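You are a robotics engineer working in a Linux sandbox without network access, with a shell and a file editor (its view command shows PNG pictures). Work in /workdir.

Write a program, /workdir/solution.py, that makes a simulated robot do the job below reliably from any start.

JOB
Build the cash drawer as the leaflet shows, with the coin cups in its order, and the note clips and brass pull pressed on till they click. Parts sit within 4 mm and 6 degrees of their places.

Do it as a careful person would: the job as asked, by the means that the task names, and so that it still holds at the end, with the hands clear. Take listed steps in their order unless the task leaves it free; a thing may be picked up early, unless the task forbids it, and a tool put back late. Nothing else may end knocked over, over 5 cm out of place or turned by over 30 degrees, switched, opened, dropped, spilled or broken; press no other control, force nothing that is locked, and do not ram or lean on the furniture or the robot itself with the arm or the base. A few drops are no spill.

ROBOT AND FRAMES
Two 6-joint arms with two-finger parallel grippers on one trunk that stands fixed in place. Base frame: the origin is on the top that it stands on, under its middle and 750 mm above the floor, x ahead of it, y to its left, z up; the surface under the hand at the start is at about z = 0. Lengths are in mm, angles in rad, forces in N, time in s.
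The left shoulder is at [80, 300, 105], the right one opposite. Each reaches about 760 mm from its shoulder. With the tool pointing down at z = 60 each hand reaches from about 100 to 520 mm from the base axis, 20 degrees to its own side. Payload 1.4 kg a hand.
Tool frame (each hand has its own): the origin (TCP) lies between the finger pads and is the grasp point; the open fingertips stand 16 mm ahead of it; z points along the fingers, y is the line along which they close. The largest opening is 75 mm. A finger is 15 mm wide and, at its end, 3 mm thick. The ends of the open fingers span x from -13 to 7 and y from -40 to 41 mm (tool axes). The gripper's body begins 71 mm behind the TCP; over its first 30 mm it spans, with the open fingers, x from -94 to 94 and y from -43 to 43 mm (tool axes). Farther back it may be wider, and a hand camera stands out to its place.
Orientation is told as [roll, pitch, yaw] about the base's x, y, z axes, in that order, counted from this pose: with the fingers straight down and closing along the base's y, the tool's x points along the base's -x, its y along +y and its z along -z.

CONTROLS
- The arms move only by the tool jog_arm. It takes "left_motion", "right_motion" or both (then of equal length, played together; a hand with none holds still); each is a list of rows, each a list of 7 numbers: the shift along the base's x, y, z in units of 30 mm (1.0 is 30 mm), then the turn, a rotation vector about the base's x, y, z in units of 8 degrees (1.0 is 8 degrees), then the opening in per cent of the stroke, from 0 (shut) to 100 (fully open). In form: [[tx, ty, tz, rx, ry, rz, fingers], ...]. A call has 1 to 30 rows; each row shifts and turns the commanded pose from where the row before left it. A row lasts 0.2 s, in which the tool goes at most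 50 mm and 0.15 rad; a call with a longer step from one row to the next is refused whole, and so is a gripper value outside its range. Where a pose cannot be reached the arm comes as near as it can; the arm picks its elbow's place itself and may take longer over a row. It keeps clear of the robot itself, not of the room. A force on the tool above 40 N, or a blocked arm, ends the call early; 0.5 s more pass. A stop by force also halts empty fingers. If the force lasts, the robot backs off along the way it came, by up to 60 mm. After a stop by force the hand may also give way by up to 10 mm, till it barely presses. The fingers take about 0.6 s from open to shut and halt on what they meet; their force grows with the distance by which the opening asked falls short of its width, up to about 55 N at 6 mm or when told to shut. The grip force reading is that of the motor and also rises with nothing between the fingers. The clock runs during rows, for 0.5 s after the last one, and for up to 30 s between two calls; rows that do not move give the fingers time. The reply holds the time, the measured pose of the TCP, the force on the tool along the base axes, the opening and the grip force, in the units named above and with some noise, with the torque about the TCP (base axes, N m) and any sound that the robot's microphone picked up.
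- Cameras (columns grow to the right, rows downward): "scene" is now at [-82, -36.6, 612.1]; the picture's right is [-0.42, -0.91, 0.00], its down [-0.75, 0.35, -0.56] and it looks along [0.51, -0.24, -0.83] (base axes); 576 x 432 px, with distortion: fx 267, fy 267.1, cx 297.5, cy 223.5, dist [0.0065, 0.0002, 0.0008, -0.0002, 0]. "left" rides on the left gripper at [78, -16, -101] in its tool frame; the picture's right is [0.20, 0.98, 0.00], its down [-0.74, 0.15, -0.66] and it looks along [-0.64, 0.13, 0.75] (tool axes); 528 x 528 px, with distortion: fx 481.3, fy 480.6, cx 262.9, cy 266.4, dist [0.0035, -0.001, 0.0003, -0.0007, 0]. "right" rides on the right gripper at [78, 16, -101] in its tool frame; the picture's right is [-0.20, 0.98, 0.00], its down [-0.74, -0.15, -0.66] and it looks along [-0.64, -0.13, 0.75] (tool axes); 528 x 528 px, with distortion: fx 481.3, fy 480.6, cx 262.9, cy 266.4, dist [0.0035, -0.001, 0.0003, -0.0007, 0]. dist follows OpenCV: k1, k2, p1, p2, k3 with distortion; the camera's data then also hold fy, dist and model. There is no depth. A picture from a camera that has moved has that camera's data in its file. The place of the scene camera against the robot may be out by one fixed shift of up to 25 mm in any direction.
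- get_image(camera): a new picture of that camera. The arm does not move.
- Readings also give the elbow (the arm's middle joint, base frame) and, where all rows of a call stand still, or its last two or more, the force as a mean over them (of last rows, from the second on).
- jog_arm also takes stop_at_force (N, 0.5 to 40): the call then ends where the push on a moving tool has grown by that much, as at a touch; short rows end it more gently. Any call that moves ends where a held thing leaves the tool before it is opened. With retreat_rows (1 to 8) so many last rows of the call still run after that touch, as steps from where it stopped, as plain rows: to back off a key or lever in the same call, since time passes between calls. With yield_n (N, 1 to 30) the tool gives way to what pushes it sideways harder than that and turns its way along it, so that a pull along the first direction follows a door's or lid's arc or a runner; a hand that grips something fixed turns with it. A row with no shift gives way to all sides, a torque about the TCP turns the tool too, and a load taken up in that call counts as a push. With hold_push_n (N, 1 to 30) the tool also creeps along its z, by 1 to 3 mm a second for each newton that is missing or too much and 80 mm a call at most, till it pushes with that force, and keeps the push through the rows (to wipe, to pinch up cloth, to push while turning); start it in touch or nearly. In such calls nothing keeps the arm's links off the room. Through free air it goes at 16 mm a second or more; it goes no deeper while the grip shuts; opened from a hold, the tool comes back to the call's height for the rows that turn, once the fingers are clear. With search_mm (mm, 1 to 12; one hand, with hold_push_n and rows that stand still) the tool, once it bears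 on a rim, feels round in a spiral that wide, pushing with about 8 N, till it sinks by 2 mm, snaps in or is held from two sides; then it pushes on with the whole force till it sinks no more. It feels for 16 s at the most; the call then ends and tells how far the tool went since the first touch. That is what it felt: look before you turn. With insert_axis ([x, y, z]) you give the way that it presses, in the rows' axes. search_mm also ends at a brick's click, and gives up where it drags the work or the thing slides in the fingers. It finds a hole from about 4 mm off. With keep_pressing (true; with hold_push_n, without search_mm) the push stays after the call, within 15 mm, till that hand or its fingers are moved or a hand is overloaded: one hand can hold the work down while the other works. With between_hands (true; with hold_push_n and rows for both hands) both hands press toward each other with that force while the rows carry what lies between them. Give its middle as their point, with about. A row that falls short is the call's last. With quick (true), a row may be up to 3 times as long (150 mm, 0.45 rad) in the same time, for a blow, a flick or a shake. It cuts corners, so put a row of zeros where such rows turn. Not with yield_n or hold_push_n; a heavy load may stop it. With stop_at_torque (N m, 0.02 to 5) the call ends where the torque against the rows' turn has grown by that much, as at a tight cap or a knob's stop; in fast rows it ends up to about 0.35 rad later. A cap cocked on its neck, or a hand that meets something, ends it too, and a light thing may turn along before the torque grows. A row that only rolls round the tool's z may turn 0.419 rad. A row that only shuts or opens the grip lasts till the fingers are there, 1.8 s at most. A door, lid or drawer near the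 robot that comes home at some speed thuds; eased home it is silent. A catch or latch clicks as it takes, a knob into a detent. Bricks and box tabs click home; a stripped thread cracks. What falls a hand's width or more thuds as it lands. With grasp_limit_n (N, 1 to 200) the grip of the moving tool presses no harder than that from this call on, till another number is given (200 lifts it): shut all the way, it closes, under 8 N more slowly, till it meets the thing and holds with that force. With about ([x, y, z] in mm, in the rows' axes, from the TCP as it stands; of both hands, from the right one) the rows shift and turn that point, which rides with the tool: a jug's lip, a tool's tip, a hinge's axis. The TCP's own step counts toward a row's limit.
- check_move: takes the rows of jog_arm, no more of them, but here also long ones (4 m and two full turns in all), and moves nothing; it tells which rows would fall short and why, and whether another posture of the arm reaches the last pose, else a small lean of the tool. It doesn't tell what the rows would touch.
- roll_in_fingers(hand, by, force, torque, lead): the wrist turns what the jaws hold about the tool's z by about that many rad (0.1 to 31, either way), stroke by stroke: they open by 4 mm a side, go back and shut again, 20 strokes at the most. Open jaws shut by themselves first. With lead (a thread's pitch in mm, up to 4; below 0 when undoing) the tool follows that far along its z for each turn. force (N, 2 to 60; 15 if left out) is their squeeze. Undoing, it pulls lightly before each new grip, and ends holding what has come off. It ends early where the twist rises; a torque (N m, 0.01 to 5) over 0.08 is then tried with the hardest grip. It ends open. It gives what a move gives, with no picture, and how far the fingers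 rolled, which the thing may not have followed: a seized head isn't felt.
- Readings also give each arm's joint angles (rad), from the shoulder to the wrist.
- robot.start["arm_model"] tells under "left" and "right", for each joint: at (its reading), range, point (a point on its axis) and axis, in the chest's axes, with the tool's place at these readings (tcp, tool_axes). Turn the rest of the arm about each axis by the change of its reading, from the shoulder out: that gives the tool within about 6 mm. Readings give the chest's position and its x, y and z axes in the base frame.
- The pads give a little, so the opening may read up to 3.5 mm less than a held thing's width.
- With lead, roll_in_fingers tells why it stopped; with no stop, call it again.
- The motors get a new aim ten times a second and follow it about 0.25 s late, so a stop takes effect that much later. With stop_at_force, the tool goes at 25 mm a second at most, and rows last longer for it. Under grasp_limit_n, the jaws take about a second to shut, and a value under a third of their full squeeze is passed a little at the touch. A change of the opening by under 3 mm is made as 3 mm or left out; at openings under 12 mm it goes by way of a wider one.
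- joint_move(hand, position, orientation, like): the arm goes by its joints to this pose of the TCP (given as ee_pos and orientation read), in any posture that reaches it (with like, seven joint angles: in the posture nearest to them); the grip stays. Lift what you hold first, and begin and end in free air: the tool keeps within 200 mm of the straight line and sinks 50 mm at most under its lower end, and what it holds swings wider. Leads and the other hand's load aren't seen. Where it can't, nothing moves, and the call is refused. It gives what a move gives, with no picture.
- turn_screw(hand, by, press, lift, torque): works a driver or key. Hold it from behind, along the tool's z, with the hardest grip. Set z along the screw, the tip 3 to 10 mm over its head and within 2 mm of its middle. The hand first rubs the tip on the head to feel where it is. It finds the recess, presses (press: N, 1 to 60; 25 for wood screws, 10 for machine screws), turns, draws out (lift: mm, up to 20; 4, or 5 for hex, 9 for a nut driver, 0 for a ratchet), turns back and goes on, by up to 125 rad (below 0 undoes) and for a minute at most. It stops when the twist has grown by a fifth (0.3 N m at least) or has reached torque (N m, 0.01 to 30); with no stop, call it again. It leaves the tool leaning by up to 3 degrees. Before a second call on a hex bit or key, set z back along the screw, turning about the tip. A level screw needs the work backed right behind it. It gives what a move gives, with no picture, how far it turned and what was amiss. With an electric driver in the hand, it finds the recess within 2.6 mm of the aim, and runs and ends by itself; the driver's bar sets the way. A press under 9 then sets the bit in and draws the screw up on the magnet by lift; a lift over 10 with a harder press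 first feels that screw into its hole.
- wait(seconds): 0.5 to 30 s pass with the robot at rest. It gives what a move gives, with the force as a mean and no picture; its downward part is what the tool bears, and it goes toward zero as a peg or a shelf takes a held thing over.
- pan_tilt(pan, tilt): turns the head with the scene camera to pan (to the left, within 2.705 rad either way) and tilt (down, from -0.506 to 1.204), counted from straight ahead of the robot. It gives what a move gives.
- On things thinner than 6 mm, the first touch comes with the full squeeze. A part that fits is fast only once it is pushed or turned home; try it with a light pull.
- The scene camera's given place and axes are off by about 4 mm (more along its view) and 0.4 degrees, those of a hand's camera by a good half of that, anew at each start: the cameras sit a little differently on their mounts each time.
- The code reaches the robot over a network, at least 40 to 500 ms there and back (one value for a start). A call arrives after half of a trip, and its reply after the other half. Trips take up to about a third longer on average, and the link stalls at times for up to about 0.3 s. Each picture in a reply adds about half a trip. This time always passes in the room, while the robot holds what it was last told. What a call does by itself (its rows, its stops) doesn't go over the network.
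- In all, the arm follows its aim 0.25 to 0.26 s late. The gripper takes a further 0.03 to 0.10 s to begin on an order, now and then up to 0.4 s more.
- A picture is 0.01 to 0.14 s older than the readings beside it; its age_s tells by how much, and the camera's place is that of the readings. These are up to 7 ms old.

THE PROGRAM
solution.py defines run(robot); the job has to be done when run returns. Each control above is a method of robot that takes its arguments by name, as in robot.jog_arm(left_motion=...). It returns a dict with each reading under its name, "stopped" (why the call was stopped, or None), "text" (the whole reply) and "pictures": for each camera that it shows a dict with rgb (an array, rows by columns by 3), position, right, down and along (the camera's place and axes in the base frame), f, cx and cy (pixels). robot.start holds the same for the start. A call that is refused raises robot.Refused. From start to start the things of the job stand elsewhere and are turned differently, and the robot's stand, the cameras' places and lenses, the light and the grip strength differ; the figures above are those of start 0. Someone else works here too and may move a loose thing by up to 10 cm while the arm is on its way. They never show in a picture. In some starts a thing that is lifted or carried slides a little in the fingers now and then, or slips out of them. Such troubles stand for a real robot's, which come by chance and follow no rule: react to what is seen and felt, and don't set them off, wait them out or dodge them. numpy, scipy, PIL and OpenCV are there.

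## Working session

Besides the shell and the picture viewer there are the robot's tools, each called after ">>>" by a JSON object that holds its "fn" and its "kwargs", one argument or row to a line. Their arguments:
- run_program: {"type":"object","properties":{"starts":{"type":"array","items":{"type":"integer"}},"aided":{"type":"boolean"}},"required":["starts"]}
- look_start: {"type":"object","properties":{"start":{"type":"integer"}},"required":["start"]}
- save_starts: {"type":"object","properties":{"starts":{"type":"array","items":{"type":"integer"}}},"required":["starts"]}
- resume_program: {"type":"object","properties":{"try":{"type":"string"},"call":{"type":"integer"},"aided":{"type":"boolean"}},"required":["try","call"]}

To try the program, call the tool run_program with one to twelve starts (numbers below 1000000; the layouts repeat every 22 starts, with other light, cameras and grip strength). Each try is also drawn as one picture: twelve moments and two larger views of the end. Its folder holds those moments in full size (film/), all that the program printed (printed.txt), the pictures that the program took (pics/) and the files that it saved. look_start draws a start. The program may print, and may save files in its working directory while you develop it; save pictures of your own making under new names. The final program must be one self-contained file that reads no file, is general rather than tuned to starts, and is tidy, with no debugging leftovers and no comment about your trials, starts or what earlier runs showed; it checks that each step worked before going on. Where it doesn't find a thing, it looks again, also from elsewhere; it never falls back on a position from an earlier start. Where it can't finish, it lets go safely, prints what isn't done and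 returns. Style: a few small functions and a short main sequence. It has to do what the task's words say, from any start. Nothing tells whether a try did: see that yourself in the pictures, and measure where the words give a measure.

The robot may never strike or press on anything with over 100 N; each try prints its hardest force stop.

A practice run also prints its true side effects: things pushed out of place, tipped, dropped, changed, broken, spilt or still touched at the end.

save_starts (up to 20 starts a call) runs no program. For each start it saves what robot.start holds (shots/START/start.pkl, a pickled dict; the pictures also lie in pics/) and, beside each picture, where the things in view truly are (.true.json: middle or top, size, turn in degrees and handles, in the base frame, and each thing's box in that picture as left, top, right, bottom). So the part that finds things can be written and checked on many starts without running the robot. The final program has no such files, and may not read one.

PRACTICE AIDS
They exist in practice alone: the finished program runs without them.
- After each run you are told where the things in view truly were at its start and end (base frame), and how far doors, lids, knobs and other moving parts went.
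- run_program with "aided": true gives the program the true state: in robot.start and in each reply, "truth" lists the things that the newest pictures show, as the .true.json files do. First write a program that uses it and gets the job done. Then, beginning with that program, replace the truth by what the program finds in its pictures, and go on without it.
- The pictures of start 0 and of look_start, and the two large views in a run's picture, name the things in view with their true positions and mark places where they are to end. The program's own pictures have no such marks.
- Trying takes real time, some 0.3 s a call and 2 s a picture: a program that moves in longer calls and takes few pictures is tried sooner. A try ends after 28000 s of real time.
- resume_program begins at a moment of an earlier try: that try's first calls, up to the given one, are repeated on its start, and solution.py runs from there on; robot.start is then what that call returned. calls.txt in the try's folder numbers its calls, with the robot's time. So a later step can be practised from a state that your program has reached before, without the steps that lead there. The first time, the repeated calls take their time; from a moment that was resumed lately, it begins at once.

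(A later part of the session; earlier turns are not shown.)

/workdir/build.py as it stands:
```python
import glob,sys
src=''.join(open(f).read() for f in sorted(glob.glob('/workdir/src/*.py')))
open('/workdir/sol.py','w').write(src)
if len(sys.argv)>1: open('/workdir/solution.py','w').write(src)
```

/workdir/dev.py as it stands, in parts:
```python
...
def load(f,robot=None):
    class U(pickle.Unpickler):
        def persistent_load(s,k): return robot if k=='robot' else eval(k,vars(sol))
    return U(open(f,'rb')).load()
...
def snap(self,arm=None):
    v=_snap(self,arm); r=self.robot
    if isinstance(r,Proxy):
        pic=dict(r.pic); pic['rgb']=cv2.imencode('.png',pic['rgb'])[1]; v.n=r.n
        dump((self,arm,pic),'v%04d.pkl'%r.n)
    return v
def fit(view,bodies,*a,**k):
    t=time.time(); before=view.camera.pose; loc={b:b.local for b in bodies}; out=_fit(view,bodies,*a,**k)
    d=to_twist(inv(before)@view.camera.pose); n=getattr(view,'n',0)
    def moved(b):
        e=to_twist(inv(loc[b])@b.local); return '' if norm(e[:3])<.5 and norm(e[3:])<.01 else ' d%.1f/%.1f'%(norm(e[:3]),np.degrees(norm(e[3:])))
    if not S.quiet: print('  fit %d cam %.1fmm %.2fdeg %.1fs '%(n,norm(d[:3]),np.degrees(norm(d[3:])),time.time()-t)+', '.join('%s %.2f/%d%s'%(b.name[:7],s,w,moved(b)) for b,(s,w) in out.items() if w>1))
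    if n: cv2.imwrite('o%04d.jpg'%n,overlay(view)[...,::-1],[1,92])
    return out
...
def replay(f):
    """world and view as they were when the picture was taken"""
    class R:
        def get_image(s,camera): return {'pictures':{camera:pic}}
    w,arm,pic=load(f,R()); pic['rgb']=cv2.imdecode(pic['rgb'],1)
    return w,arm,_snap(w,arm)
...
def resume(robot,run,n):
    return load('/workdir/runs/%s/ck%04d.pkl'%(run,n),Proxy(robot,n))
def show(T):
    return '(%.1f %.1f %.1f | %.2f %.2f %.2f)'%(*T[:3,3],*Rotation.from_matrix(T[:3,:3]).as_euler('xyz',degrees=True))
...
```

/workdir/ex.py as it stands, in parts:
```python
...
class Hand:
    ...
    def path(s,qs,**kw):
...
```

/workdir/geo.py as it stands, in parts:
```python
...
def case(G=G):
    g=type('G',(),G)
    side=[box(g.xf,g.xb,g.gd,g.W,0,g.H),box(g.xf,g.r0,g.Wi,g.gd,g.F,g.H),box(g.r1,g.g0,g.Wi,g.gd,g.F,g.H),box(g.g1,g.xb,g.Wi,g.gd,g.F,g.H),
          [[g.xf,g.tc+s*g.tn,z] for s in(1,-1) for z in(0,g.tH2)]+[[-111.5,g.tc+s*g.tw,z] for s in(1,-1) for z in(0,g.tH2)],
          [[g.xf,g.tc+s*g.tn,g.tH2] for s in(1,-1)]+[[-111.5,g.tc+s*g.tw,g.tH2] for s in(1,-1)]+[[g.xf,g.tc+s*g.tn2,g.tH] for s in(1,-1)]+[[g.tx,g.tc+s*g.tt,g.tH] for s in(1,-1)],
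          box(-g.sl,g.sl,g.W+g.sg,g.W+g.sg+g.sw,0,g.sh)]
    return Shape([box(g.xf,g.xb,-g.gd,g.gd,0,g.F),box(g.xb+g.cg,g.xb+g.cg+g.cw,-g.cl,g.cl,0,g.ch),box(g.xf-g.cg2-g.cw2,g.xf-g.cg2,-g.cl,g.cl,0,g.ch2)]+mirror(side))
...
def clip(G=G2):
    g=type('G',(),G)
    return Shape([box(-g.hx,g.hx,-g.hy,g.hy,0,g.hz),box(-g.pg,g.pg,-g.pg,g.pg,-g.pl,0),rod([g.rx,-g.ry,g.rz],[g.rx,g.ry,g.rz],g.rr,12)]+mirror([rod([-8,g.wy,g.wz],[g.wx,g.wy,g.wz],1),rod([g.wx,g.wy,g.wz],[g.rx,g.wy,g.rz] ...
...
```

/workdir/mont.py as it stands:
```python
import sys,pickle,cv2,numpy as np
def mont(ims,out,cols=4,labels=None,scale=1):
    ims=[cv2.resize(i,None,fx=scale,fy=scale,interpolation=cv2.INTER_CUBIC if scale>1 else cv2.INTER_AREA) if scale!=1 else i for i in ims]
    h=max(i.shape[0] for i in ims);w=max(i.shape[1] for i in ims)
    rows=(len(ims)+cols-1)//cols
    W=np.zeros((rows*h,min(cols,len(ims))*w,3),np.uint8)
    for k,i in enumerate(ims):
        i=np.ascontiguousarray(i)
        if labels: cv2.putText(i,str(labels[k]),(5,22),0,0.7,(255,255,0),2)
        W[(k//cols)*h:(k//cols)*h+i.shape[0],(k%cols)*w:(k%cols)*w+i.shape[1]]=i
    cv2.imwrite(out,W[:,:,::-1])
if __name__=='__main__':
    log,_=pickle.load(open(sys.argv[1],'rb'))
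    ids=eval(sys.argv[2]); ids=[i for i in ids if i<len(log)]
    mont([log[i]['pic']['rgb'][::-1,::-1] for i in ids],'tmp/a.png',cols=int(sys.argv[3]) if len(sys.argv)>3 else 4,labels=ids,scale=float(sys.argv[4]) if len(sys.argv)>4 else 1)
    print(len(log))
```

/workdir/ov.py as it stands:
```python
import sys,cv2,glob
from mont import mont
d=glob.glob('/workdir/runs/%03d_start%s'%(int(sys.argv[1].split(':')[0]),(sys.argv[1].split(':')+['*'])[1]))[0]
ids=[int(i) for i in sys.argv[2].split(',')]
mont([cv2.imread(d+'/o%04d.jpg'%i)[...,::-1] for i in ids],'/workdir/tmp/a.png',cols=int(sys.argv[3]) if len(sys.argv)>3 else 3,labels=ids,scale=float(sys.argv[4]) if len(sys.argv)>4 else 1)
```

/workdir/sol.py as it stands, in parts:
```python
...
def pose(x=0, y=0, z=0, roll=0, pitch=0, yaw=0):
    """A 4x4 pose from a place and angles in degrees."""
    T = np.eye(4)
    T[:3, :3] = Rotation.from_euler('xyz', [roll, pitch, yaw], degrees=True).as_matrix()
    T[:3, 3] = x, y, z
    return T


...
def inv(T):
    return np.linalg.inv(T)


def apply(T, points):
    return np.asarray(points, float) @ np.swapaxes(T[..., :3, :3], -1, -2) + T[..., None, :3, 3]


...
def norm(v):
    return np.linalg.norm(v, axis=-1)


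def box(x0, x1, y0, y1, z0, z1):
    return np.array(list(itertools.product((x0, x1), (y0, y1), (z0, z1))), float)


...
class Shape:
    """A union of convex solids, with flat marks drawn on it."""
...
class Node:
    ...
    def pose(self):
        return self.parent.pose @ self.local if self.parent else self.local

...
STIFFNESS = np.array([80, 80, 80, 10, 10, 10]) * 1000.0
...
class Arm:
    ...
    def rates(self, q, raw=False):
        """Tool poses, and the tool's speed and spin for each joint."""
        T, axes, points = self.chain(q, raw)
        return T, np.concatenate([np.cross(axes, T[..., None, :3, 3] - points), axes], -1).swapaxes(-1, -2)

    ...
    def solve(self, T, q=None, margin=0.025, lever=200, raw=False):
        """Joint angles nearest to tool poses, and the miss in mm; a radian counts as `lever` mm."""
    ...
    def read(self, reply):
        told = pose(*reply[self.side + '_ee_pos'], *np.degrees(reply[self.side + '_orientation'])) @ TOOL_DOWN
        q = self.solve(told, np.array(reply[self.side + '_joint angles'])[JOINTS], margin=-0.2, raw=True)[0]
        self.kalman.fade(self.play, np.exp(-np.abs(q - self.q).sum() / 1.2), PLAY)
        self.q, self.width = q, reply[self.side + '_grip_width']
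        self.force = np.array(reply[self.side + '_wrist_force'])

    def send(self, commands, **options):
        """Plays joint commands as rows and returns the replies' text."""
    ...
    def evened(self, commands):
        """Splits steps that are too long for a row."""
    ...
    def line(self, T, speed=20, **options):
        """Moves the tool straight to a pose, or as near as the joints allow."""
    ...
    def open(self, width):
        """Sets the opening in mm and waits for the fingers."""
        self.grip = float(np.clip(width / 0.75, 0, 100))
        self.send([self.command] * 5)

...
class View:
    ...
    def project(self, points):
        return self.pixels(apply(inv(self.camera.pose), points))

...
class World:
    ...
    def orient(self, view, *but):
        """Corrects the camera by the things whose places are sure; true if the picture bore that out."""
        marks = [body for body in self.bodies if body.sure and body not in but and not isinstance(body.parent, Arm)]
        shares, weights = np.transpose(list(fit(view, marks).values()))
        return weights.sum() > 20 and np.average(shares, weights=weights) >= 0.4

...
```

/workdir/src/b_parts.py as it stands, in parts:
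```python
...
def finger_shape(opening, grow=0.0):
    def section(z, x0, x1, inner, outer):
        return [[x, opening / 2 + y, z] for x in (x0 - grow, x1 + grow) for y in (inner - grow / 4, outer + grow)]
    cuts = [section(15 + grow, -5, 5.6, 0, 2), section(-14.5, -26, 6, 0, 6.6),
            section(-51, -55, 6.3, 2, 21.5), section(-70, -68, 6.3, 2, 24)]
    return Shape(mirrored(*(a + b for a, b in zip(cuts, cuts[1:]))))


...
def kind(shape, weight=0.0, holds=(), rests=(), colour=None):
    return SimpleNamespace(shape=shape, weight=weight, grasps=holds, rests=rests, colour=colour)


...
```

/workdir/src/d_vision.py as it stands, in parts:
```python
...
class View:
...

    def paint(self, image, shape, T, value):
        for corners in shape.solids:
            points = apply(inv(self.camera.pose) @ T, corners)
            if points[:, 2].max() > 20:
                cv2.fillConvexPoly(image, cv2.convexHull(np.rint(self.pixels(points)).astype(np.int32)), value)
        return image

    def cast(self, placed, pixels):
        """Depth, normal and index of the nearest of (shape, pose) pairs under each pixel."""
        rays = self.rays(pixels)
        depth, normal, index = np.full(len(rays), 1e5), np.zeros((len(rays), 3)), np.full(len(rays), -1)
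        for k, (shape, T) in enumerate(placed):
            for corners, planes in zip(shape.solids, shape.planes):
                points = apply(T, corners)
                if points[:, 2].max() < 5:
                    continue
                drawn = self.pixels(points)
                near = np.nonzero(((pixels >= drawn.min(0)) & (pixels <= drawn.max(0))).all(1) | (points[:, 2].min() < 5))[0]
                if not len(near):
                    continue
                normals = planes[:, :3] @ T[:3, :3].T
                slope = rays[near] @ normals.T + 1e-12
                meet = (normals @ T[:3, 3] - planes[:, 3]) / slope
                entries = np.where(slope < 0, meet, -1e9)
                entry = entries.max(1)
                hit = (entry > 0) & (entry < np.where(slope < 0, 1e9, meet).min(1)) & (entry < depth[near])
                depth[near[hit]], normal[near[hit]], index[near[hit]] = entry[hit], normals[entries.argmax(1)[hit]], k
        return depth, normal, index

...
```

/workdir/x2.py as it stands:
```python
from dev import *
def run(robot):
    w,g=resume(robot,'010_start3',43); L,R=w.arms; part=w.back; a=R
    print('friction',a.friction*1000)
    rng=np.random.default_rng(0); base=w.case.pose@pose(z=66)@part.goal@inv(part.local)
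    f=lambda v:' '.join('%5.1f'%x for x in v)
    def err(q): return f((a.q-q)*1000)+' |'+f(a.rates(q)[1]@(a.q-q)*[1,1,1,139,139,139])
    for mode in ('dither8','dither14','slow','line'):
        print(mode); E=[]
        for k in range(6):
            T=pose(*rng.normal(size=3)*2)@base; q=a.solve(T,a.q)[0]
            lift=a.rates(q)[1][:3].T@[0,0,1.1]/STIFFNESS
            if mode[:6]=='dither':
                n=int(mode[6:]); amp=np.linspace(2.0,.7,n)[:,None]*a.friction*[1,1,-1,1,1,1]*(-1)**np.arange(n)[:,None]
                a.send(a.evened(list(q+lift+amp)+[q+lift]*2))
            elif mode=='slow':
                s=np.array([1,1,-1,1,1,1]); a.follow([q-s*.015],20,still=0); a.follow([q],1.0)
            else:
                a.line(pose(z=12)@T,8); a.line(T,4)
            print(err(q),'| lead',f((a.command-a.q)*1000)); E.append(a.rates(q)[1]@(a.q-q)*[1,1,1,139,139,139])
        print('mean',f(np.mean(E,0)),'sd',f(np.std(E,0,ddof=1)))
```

View /workdir/tmp/a.png

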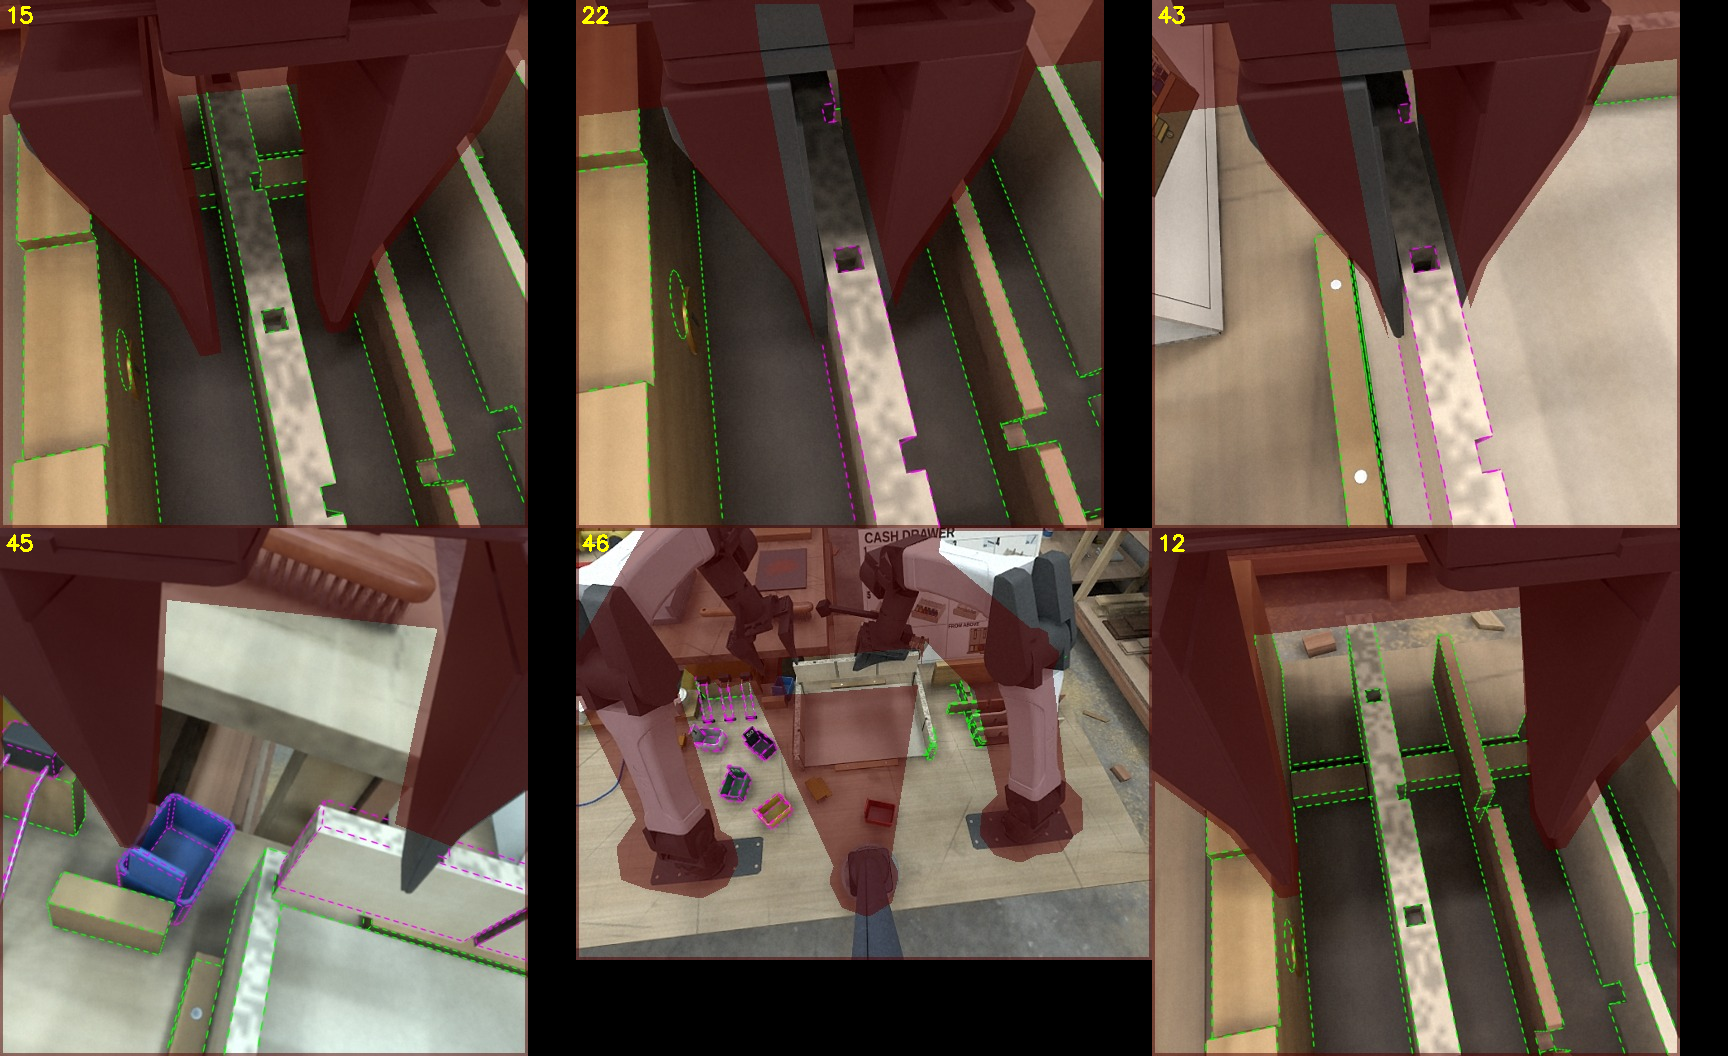

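```bash
cd /workdir; python - <<'E'
import re
s=open('src/d_vision.py').read()
old=s[s.index("    def paint(self"):s.index("    def cast(self")]
new='''    def paint(self, image, shape, T, value):
        for corners in shape.solids:
            points = apply(inv(self.camera.pose) @ T, corners)
            ahead, behind = points[points[:, 2] > 20][:, None], points[points[:, 2] <= 20]
            cuts = ahead + (behind - ahead) * (ahead[..., 2:] - 20) / (ahead[..., 2:] - behind[:, 2:])
            if len(ahead):
                pixels = self.pixels(np.r_[ahead[:, 0], cuts.reshape(-1, 3)])
                cv2.fillConvexPoly(image, cv2.convexHull(np.rint(pixels).astype(np.int32)), value)
        return image

'''
open('src/d_vision.py','w').write(s.replace(old,new))
E
python build.py
cat > x3.py <<'E'
from dev import *
f=lambda v:' '.join('%5.1f'%x for x in v)
def rub(a,T,path,press,drag,speed=1.5):
    """slide along xy offsets while pressing"""
    q=a.solve(T,a.q,margin=.012,lever=100)[0]; J=a.rates(q)[1]; Ji=np.linalg.inv(J); cmds=[]
    for p0,p1 in zip(path,path[1:]):
        d=np.r_[np.subtract(p1,p0),0]; n=max(1,int(round(norm(d)/speed))); u=d/(norm(d)+1e-9)
        sense=np.clip(Ji[:,:3]@(u+[0,0,-.3])/.0005,-1,1)
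        F=np.array([0,0,a.load.kind.weight-press])+drag*u
        for s in np.arange(1,n+1)/n:
            cmds.append(q+Ji[:,:3]@(np.r_[p0,0]+s*d)+sense*a.friction+J[:3].T@F/STIFFNESS)
    a.send(a.evened(cmds))
def run(robot):
    w,g=resume(robot,'010_start3',43); L,R=w.arms; part=w.back; a=R
    a.friction=np.array([5,16,14,11,11,10])/1000
    tgt=lambda x,y,z:w.case.pose@pose(x,y,z)@part.goal@inv(part.local)
    def rep(t): print(t,show(inv(w.case.pose@part.goal)@part.pose),'F',a.force,'lead',f((a.command-a.q)*1000))
    for x,y in (3,0),(-3,0),(2,2.5):
        a.line(tgt(x,y,64),8); rep('above')
        a.line(tgt(x,y,52),3); rep('down')
        rub(a,tgt(x,y,52),[(0,0),(0,0),(0,0),(0,0)],4,0); rep('press')
        s=-np.sign(x)
        for k in range(4):
            rub(a,tgt(x,y,52),[(2*s*k,0),(2*s*(k+1),0)],4,1.5,.7); rep('rub')
        v=w.snap(a); w.orient(v); fit(v,[part]); rep('seen')
        z=(inv(w.case.pose@part.goal)@part.pose)[2,3]
        a.line(tgt(0,0,66),6)
E
echo "from x3 import run" > tmp/s; cat solution.py
```

```text
import sys; sys.path.insert(0,'/workdir')
from x2 import run
```

```bash
cd /workdir; sed -i 's/x2/x3/' solution.py
```

```text
(no output)
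```

>>> {"fn": "resume_program", "kwargs": {
  "try": "runs/010_start3",
  "call": 43,
  "aided": true
}}

```text
start 3: the program ran to its end; ended at 102 s after 27 calls; force stops 0; side effects: till back is still touched; picture: runs/012_start3/film.png
truly, at the start (base frame, mm): notched cross rail middle [346.0, -360.0, 23.0], turned -90.0 degrees; drawer divider middle [270.0, -360.0, 29.0], turned -90.0 degrees; drawer divider middle [308.0, -360.0, 29.0], turned -90.0 degrees; grooved back board middle [388.0, -360.0, 32.0], turned -90.0 degrees; oak drawer front middle [440.0, -360.0, 41.0], turned -90.0 degrees; coin cup middle [323.0, 330.0, 27.0], turned -13.0 degrees; coin cup middle [138.0, 175.0, 27.0], turned 38.0 degrees; coin cup middle [110.0, -30.0, 27.0], turned -17.0 degrees; coin cup middle [201.0, 259.0, 27.0], turned -103.0 degrees; coin cup middle [455.0, 172.0, 27.0], turned 77.0 degrees; coin cup middle [295.0, 215.0, 27.0], turned -43.0 degrees; note clip middle [426.0, 350.0, 34.0], turned -90.0 degrees; note clip middle [426.0, 300.0, 34.0], turned -90.0 degrees; note clip middle [426.0, 250.0, 34.0], turned -90.0 degrees; brass edge pull middle [180.0, 91.0, 9.0], turned 29.0 degrees; yellow plug middle [331.0, 400.0, 7.0], turned -90.0 degrees
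truly, at the end (base frame, mm): notched cross rail middle [346.0, -360.0, 23.0], turned -90.0 degrees; drawer divider middle [270.0, -360.0, 29.0], turned -90.0 degrees; drawer divider middle [308.0, -360.0, 29.0], turned -90.0 degrees; grooved back board middle [430.0, -15.0, 98.0], turned -90.0 degrees; oak drawer front middle [440.0, -360.0, 41.0], turned -90.0 degrees; coin cup middle [323.0, 330.0, 27.0], turned -13.0 degrees; coin cup middle [138.0, 175.0, 27.0], turned 38.0 degrees; coin cup middle [110.0, -30.0, 27.0], turned -17.0 degrees; coin cup middle [201.0, 259.0, 27.0], turned -103.0 degrees; coin cup middle [455.0, 172.0, 27.0], turned 77.0 degrees; coin cup middle [295.0, 215.0, 27.0], turned -43.0 degrees; note clip middle [426.0, 350.0, 34.0], turned -90.0 degrees; note clip middle [426.0, 300.0, 34.0], turned -90.0 degrees; note clip middle [426.0, 250.0, 34.0], turned -90.0 degrees; brass edge pull middle [180.0, 91.0, 9.0], turned 29.0 degrees; cash drawer case middle [338.0, -16.0, 30.0], turned -90.0 degrees
[ 0.6 -0.4  1.7] lead  -2.0  14.1   4.6 -15.2 -11.1  -4.0
press (0.7 -1.5 48.1 | -0.74 0.35 -0.03) F [-2.8  0.3  1.6] lead  -2.6  17.0  12.2   3.5  13.9  -2.0
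rub (-1.5 -0.1 48.1 | -0.69 0.57 0.32) F [-0.4  0.2  0. ] lead   6.2  -6.3  30.3  23.3   8.0   5.8
rub (-2.7 -0.6 45.3 | -0.98 0.75 -0.07) F [6.  2.9 2.8] lead   6.3 -11.5  29.2  25.9   4.3  -0.7
rub (-3.0 -0.7 42.5 | -1.13 0.58 -0.08) F [8.5 1.8 1.2] lead   7.0 -17.4  29.0  33.1   0.6   0.3
rub (-3.4 -0.9 39.4 | -1.24 0.57 -0.09) F [10.1  3.4  1.2] lead   8.3 -25.5  30.9  38.1  -0.9   1.6
  fit 51 cam 0.0mm 0.00deg 0.1s case 0.32/71
  fit 51 cam 0.0mm 0.00deg 0.1s back bo 0.83/65
seen (-3.4 -0.9 39.4 | -1.27 0.60 -0.06) F [10.1  3.4  1.2] lead   8.3 -25.5  30.9  38.1  -0.9   1.6
above (-3.4 -0.1 58.4 | -0.39 0.58 0.21) F [9.2 4.2 1.7] lead  -0.5 -35.4  12.0 -18.5 -20.9   3.5
down (-1.7 0.3 49.1 | -0.19 0.31 -0.42) F [7.4 2.7 1.1] lead  -0.2 -32.4  16.2 -17.2 -10.2   2.4
press (-0.7 -1.5 42.8 | -0.72 -0.05 -0.28) F [3.  1.5 2.2] lead   0.8   6.3   9.7  24.1  10.8  -2.7
rub (1.1 -1.3 40.2 | -1.00 0.35 -0.38) F [-7.5 -0.8 -2. ] lead -10.9  14.0 -15.8  11.3  17.9  -9.1
rub (1.4 -1.1 40.2 | -1.12 0.46 -0.37) F [-10.4  -1.9  -2.8] lead -13.3  18.0 -21.4  10.8  16.8 -11.1
rub (1.5 -1.1 39.9 | -1.19 0.74 -0.30) F [-10.   -2.   -2.8] lead -14.7  20.0 -25.3   8.1  17.9 -11.4
rub (1.9 -0.8 39.1 | -1.53 1.43 -0.34) F [-10.8  -2.5  -3.3] lead -16.8  10.8  -9.9 -10.6  17.7 -14.2
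  fit 60 cam 1.8mm 0.23deg 0.3s case 0.59/60
  fit 60 cam 0.0mm 0.00deg 0.1s back bo 0.83/64
seen (0.1 -0.1 39.1 | -1.55 1.63 -0.17) F [-10.8  -2.5  -3.3] lead -16.8  10.8  -9.9 -10.6  17.7 -14.2
above (2.4 2.7 63.2 | -0.09 -0.01 0.07) F [-2.5 -0.9 -2.8] lead  -0.4 -10.0 -14.8 -17.0 -21.1   1.1
down (2.5 3.0 56.1 | 0.15 -0.27 0.08) F [5.3 3.5 2.2] lead  -0.4 -20.5  21.6 -25.1  -8.3   1.2
press (1.8 2.9 53.2 | 0.15 -0.06 0.09) F [3.6 0.6 5.8] lead  -0.3  17.3  26.2   2.1  25.0   1.1
rub (0.5 3.0 53.2 | 0.16 -0.06 0.14) F [8.6 3.  6. ] lead  11.0  -0.8  35.6  29.2  16.5   6.3
rub (0.1 2.8 53.1 | 0.16 -0.35 0.17) F [8.8 2.  5.9] lead  12.2  -2.7  38.3  32.2  14.6   8.4
rub (-0.3 2.9 53.1 | 0.18 -0.69 0.19) F [9.5 1.9 4.5] lead  12.6  -4.1  40.5  36.5  12.2   9.5
rub (-1.2 2.6 53.1 | 0.10 -0.86 0.01) F [8.1 1.4 5.6] lead  13.1  -5.4  42.8  37.8   9.3   7.2
  fit 69 cam 0.0mm 0.00deg 0.1s case 0.29/55
  fit 69 cam 0.0mm 0.00deg 0.1s back bo 0.83/64
seen (-1.2 2.6 53.1 | 0.11 -0.83 0.02) F [8.1 1.4 5.6] lead  13.1  -5.4  42.8  37.8   9.3   7.2
```

```bash
cd /workdir; head -5 runs/012_start3/printed.txt; python ov.py 12 51,60,69 3 1
```

```text
above (3.1 1.0 64.9 | 0.19 -0.41 0.14) F [-9.3 -4.1 -4.3] lead  -1.6  15.0 -25.1  14.7  -8.8  10.9
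down (2.1 0.1 52.5 | -0.10 -0.03 -0.12) F [ 0.6 -0.4  1.7] lead  -2.0  14.1   4.6 -15.2 -11.1  -4.0
press (0.7 -1.5 48.1 | -0.74 0.35 -0.03) F [-2.8  0.3  1.6] lead  -2.6  17.0  12.2   3.5  13.9  -2.0
rub (-1.5 -0.1 48.1 | -0.69 0.57 0.32) F [-0.4  0.2  0. ] lead   6.2  -6.3  30.3  23.3   8.0   5.8
rub (-2.7 -0.6 45.3 | -0.98 0.75 -0.07) F [6.  2.9 2.8] lead   6.3 -11.5  29.2  25.9   4.3  -0.7
```

View /workdir/tmp/a.png

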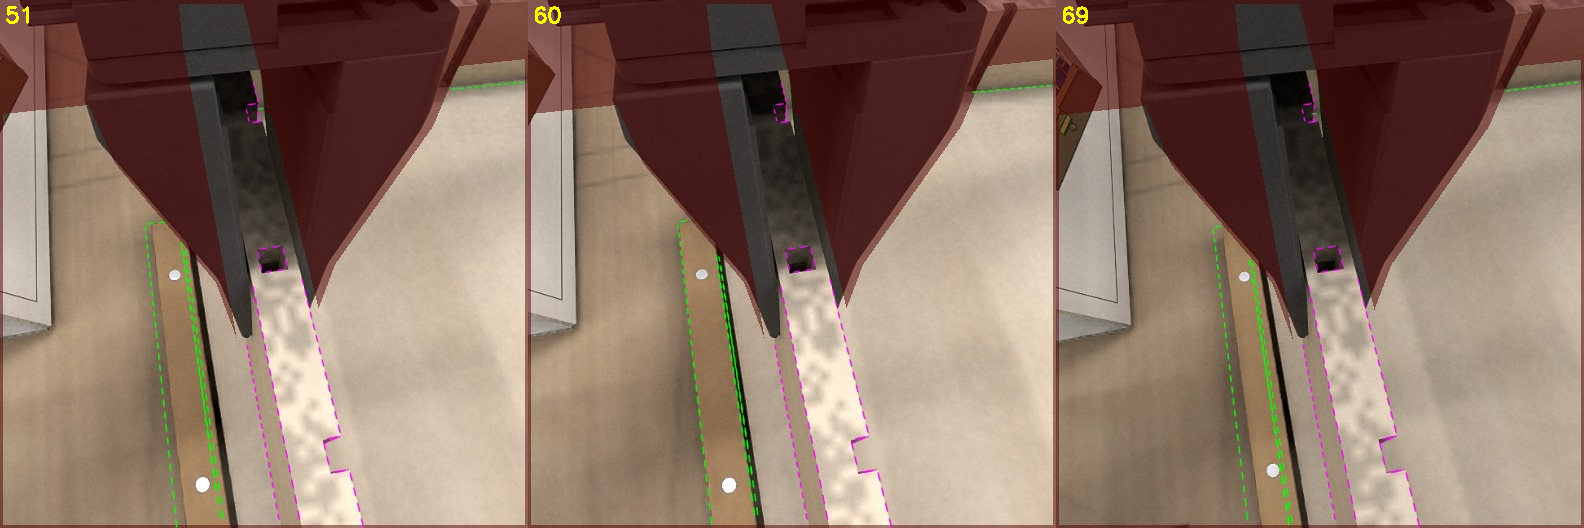

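```bash
cd /workdir; cat > t2.py <<'E'
from dev import *
from mont import mont
ims=[]
def sliders(o):
    return Shape([box(-70,8,o/2-14,o/2+24,-70,-58)*[1,1,1],box(-70,8,-o/2-24,-o/2+14,-70,-58)])
for n in (12,15,22,45):
    w,arm,v=replay('runs/010_start3/v%04d.pkl'%n)
    im=np.clip((v.rgb/255.)**.55*255,0,255).astype(np.uint8)
    for sh,c in ((finger_shape(round(arm.width)),(255,0,0)),(Shape([box(-94,14,-43,43,-101,-71)]),(0,255,0))):
        for a,b in sh.edges:
            p=v.project(apply(arm.pose,[a,b])); cv2.line(im,tuple(np.rint(p[0]).astype(int)),tuple(np.rint(p[1]).astype(int)),c,1)
    ims.append(im[::-1,::-1][:400]); print(arm.width)
mont(ims,'tmp/a.png',cols=2,scale=1.5)
E
python t2.py
```

```text
75.0
34.2
11.4
75.0
```

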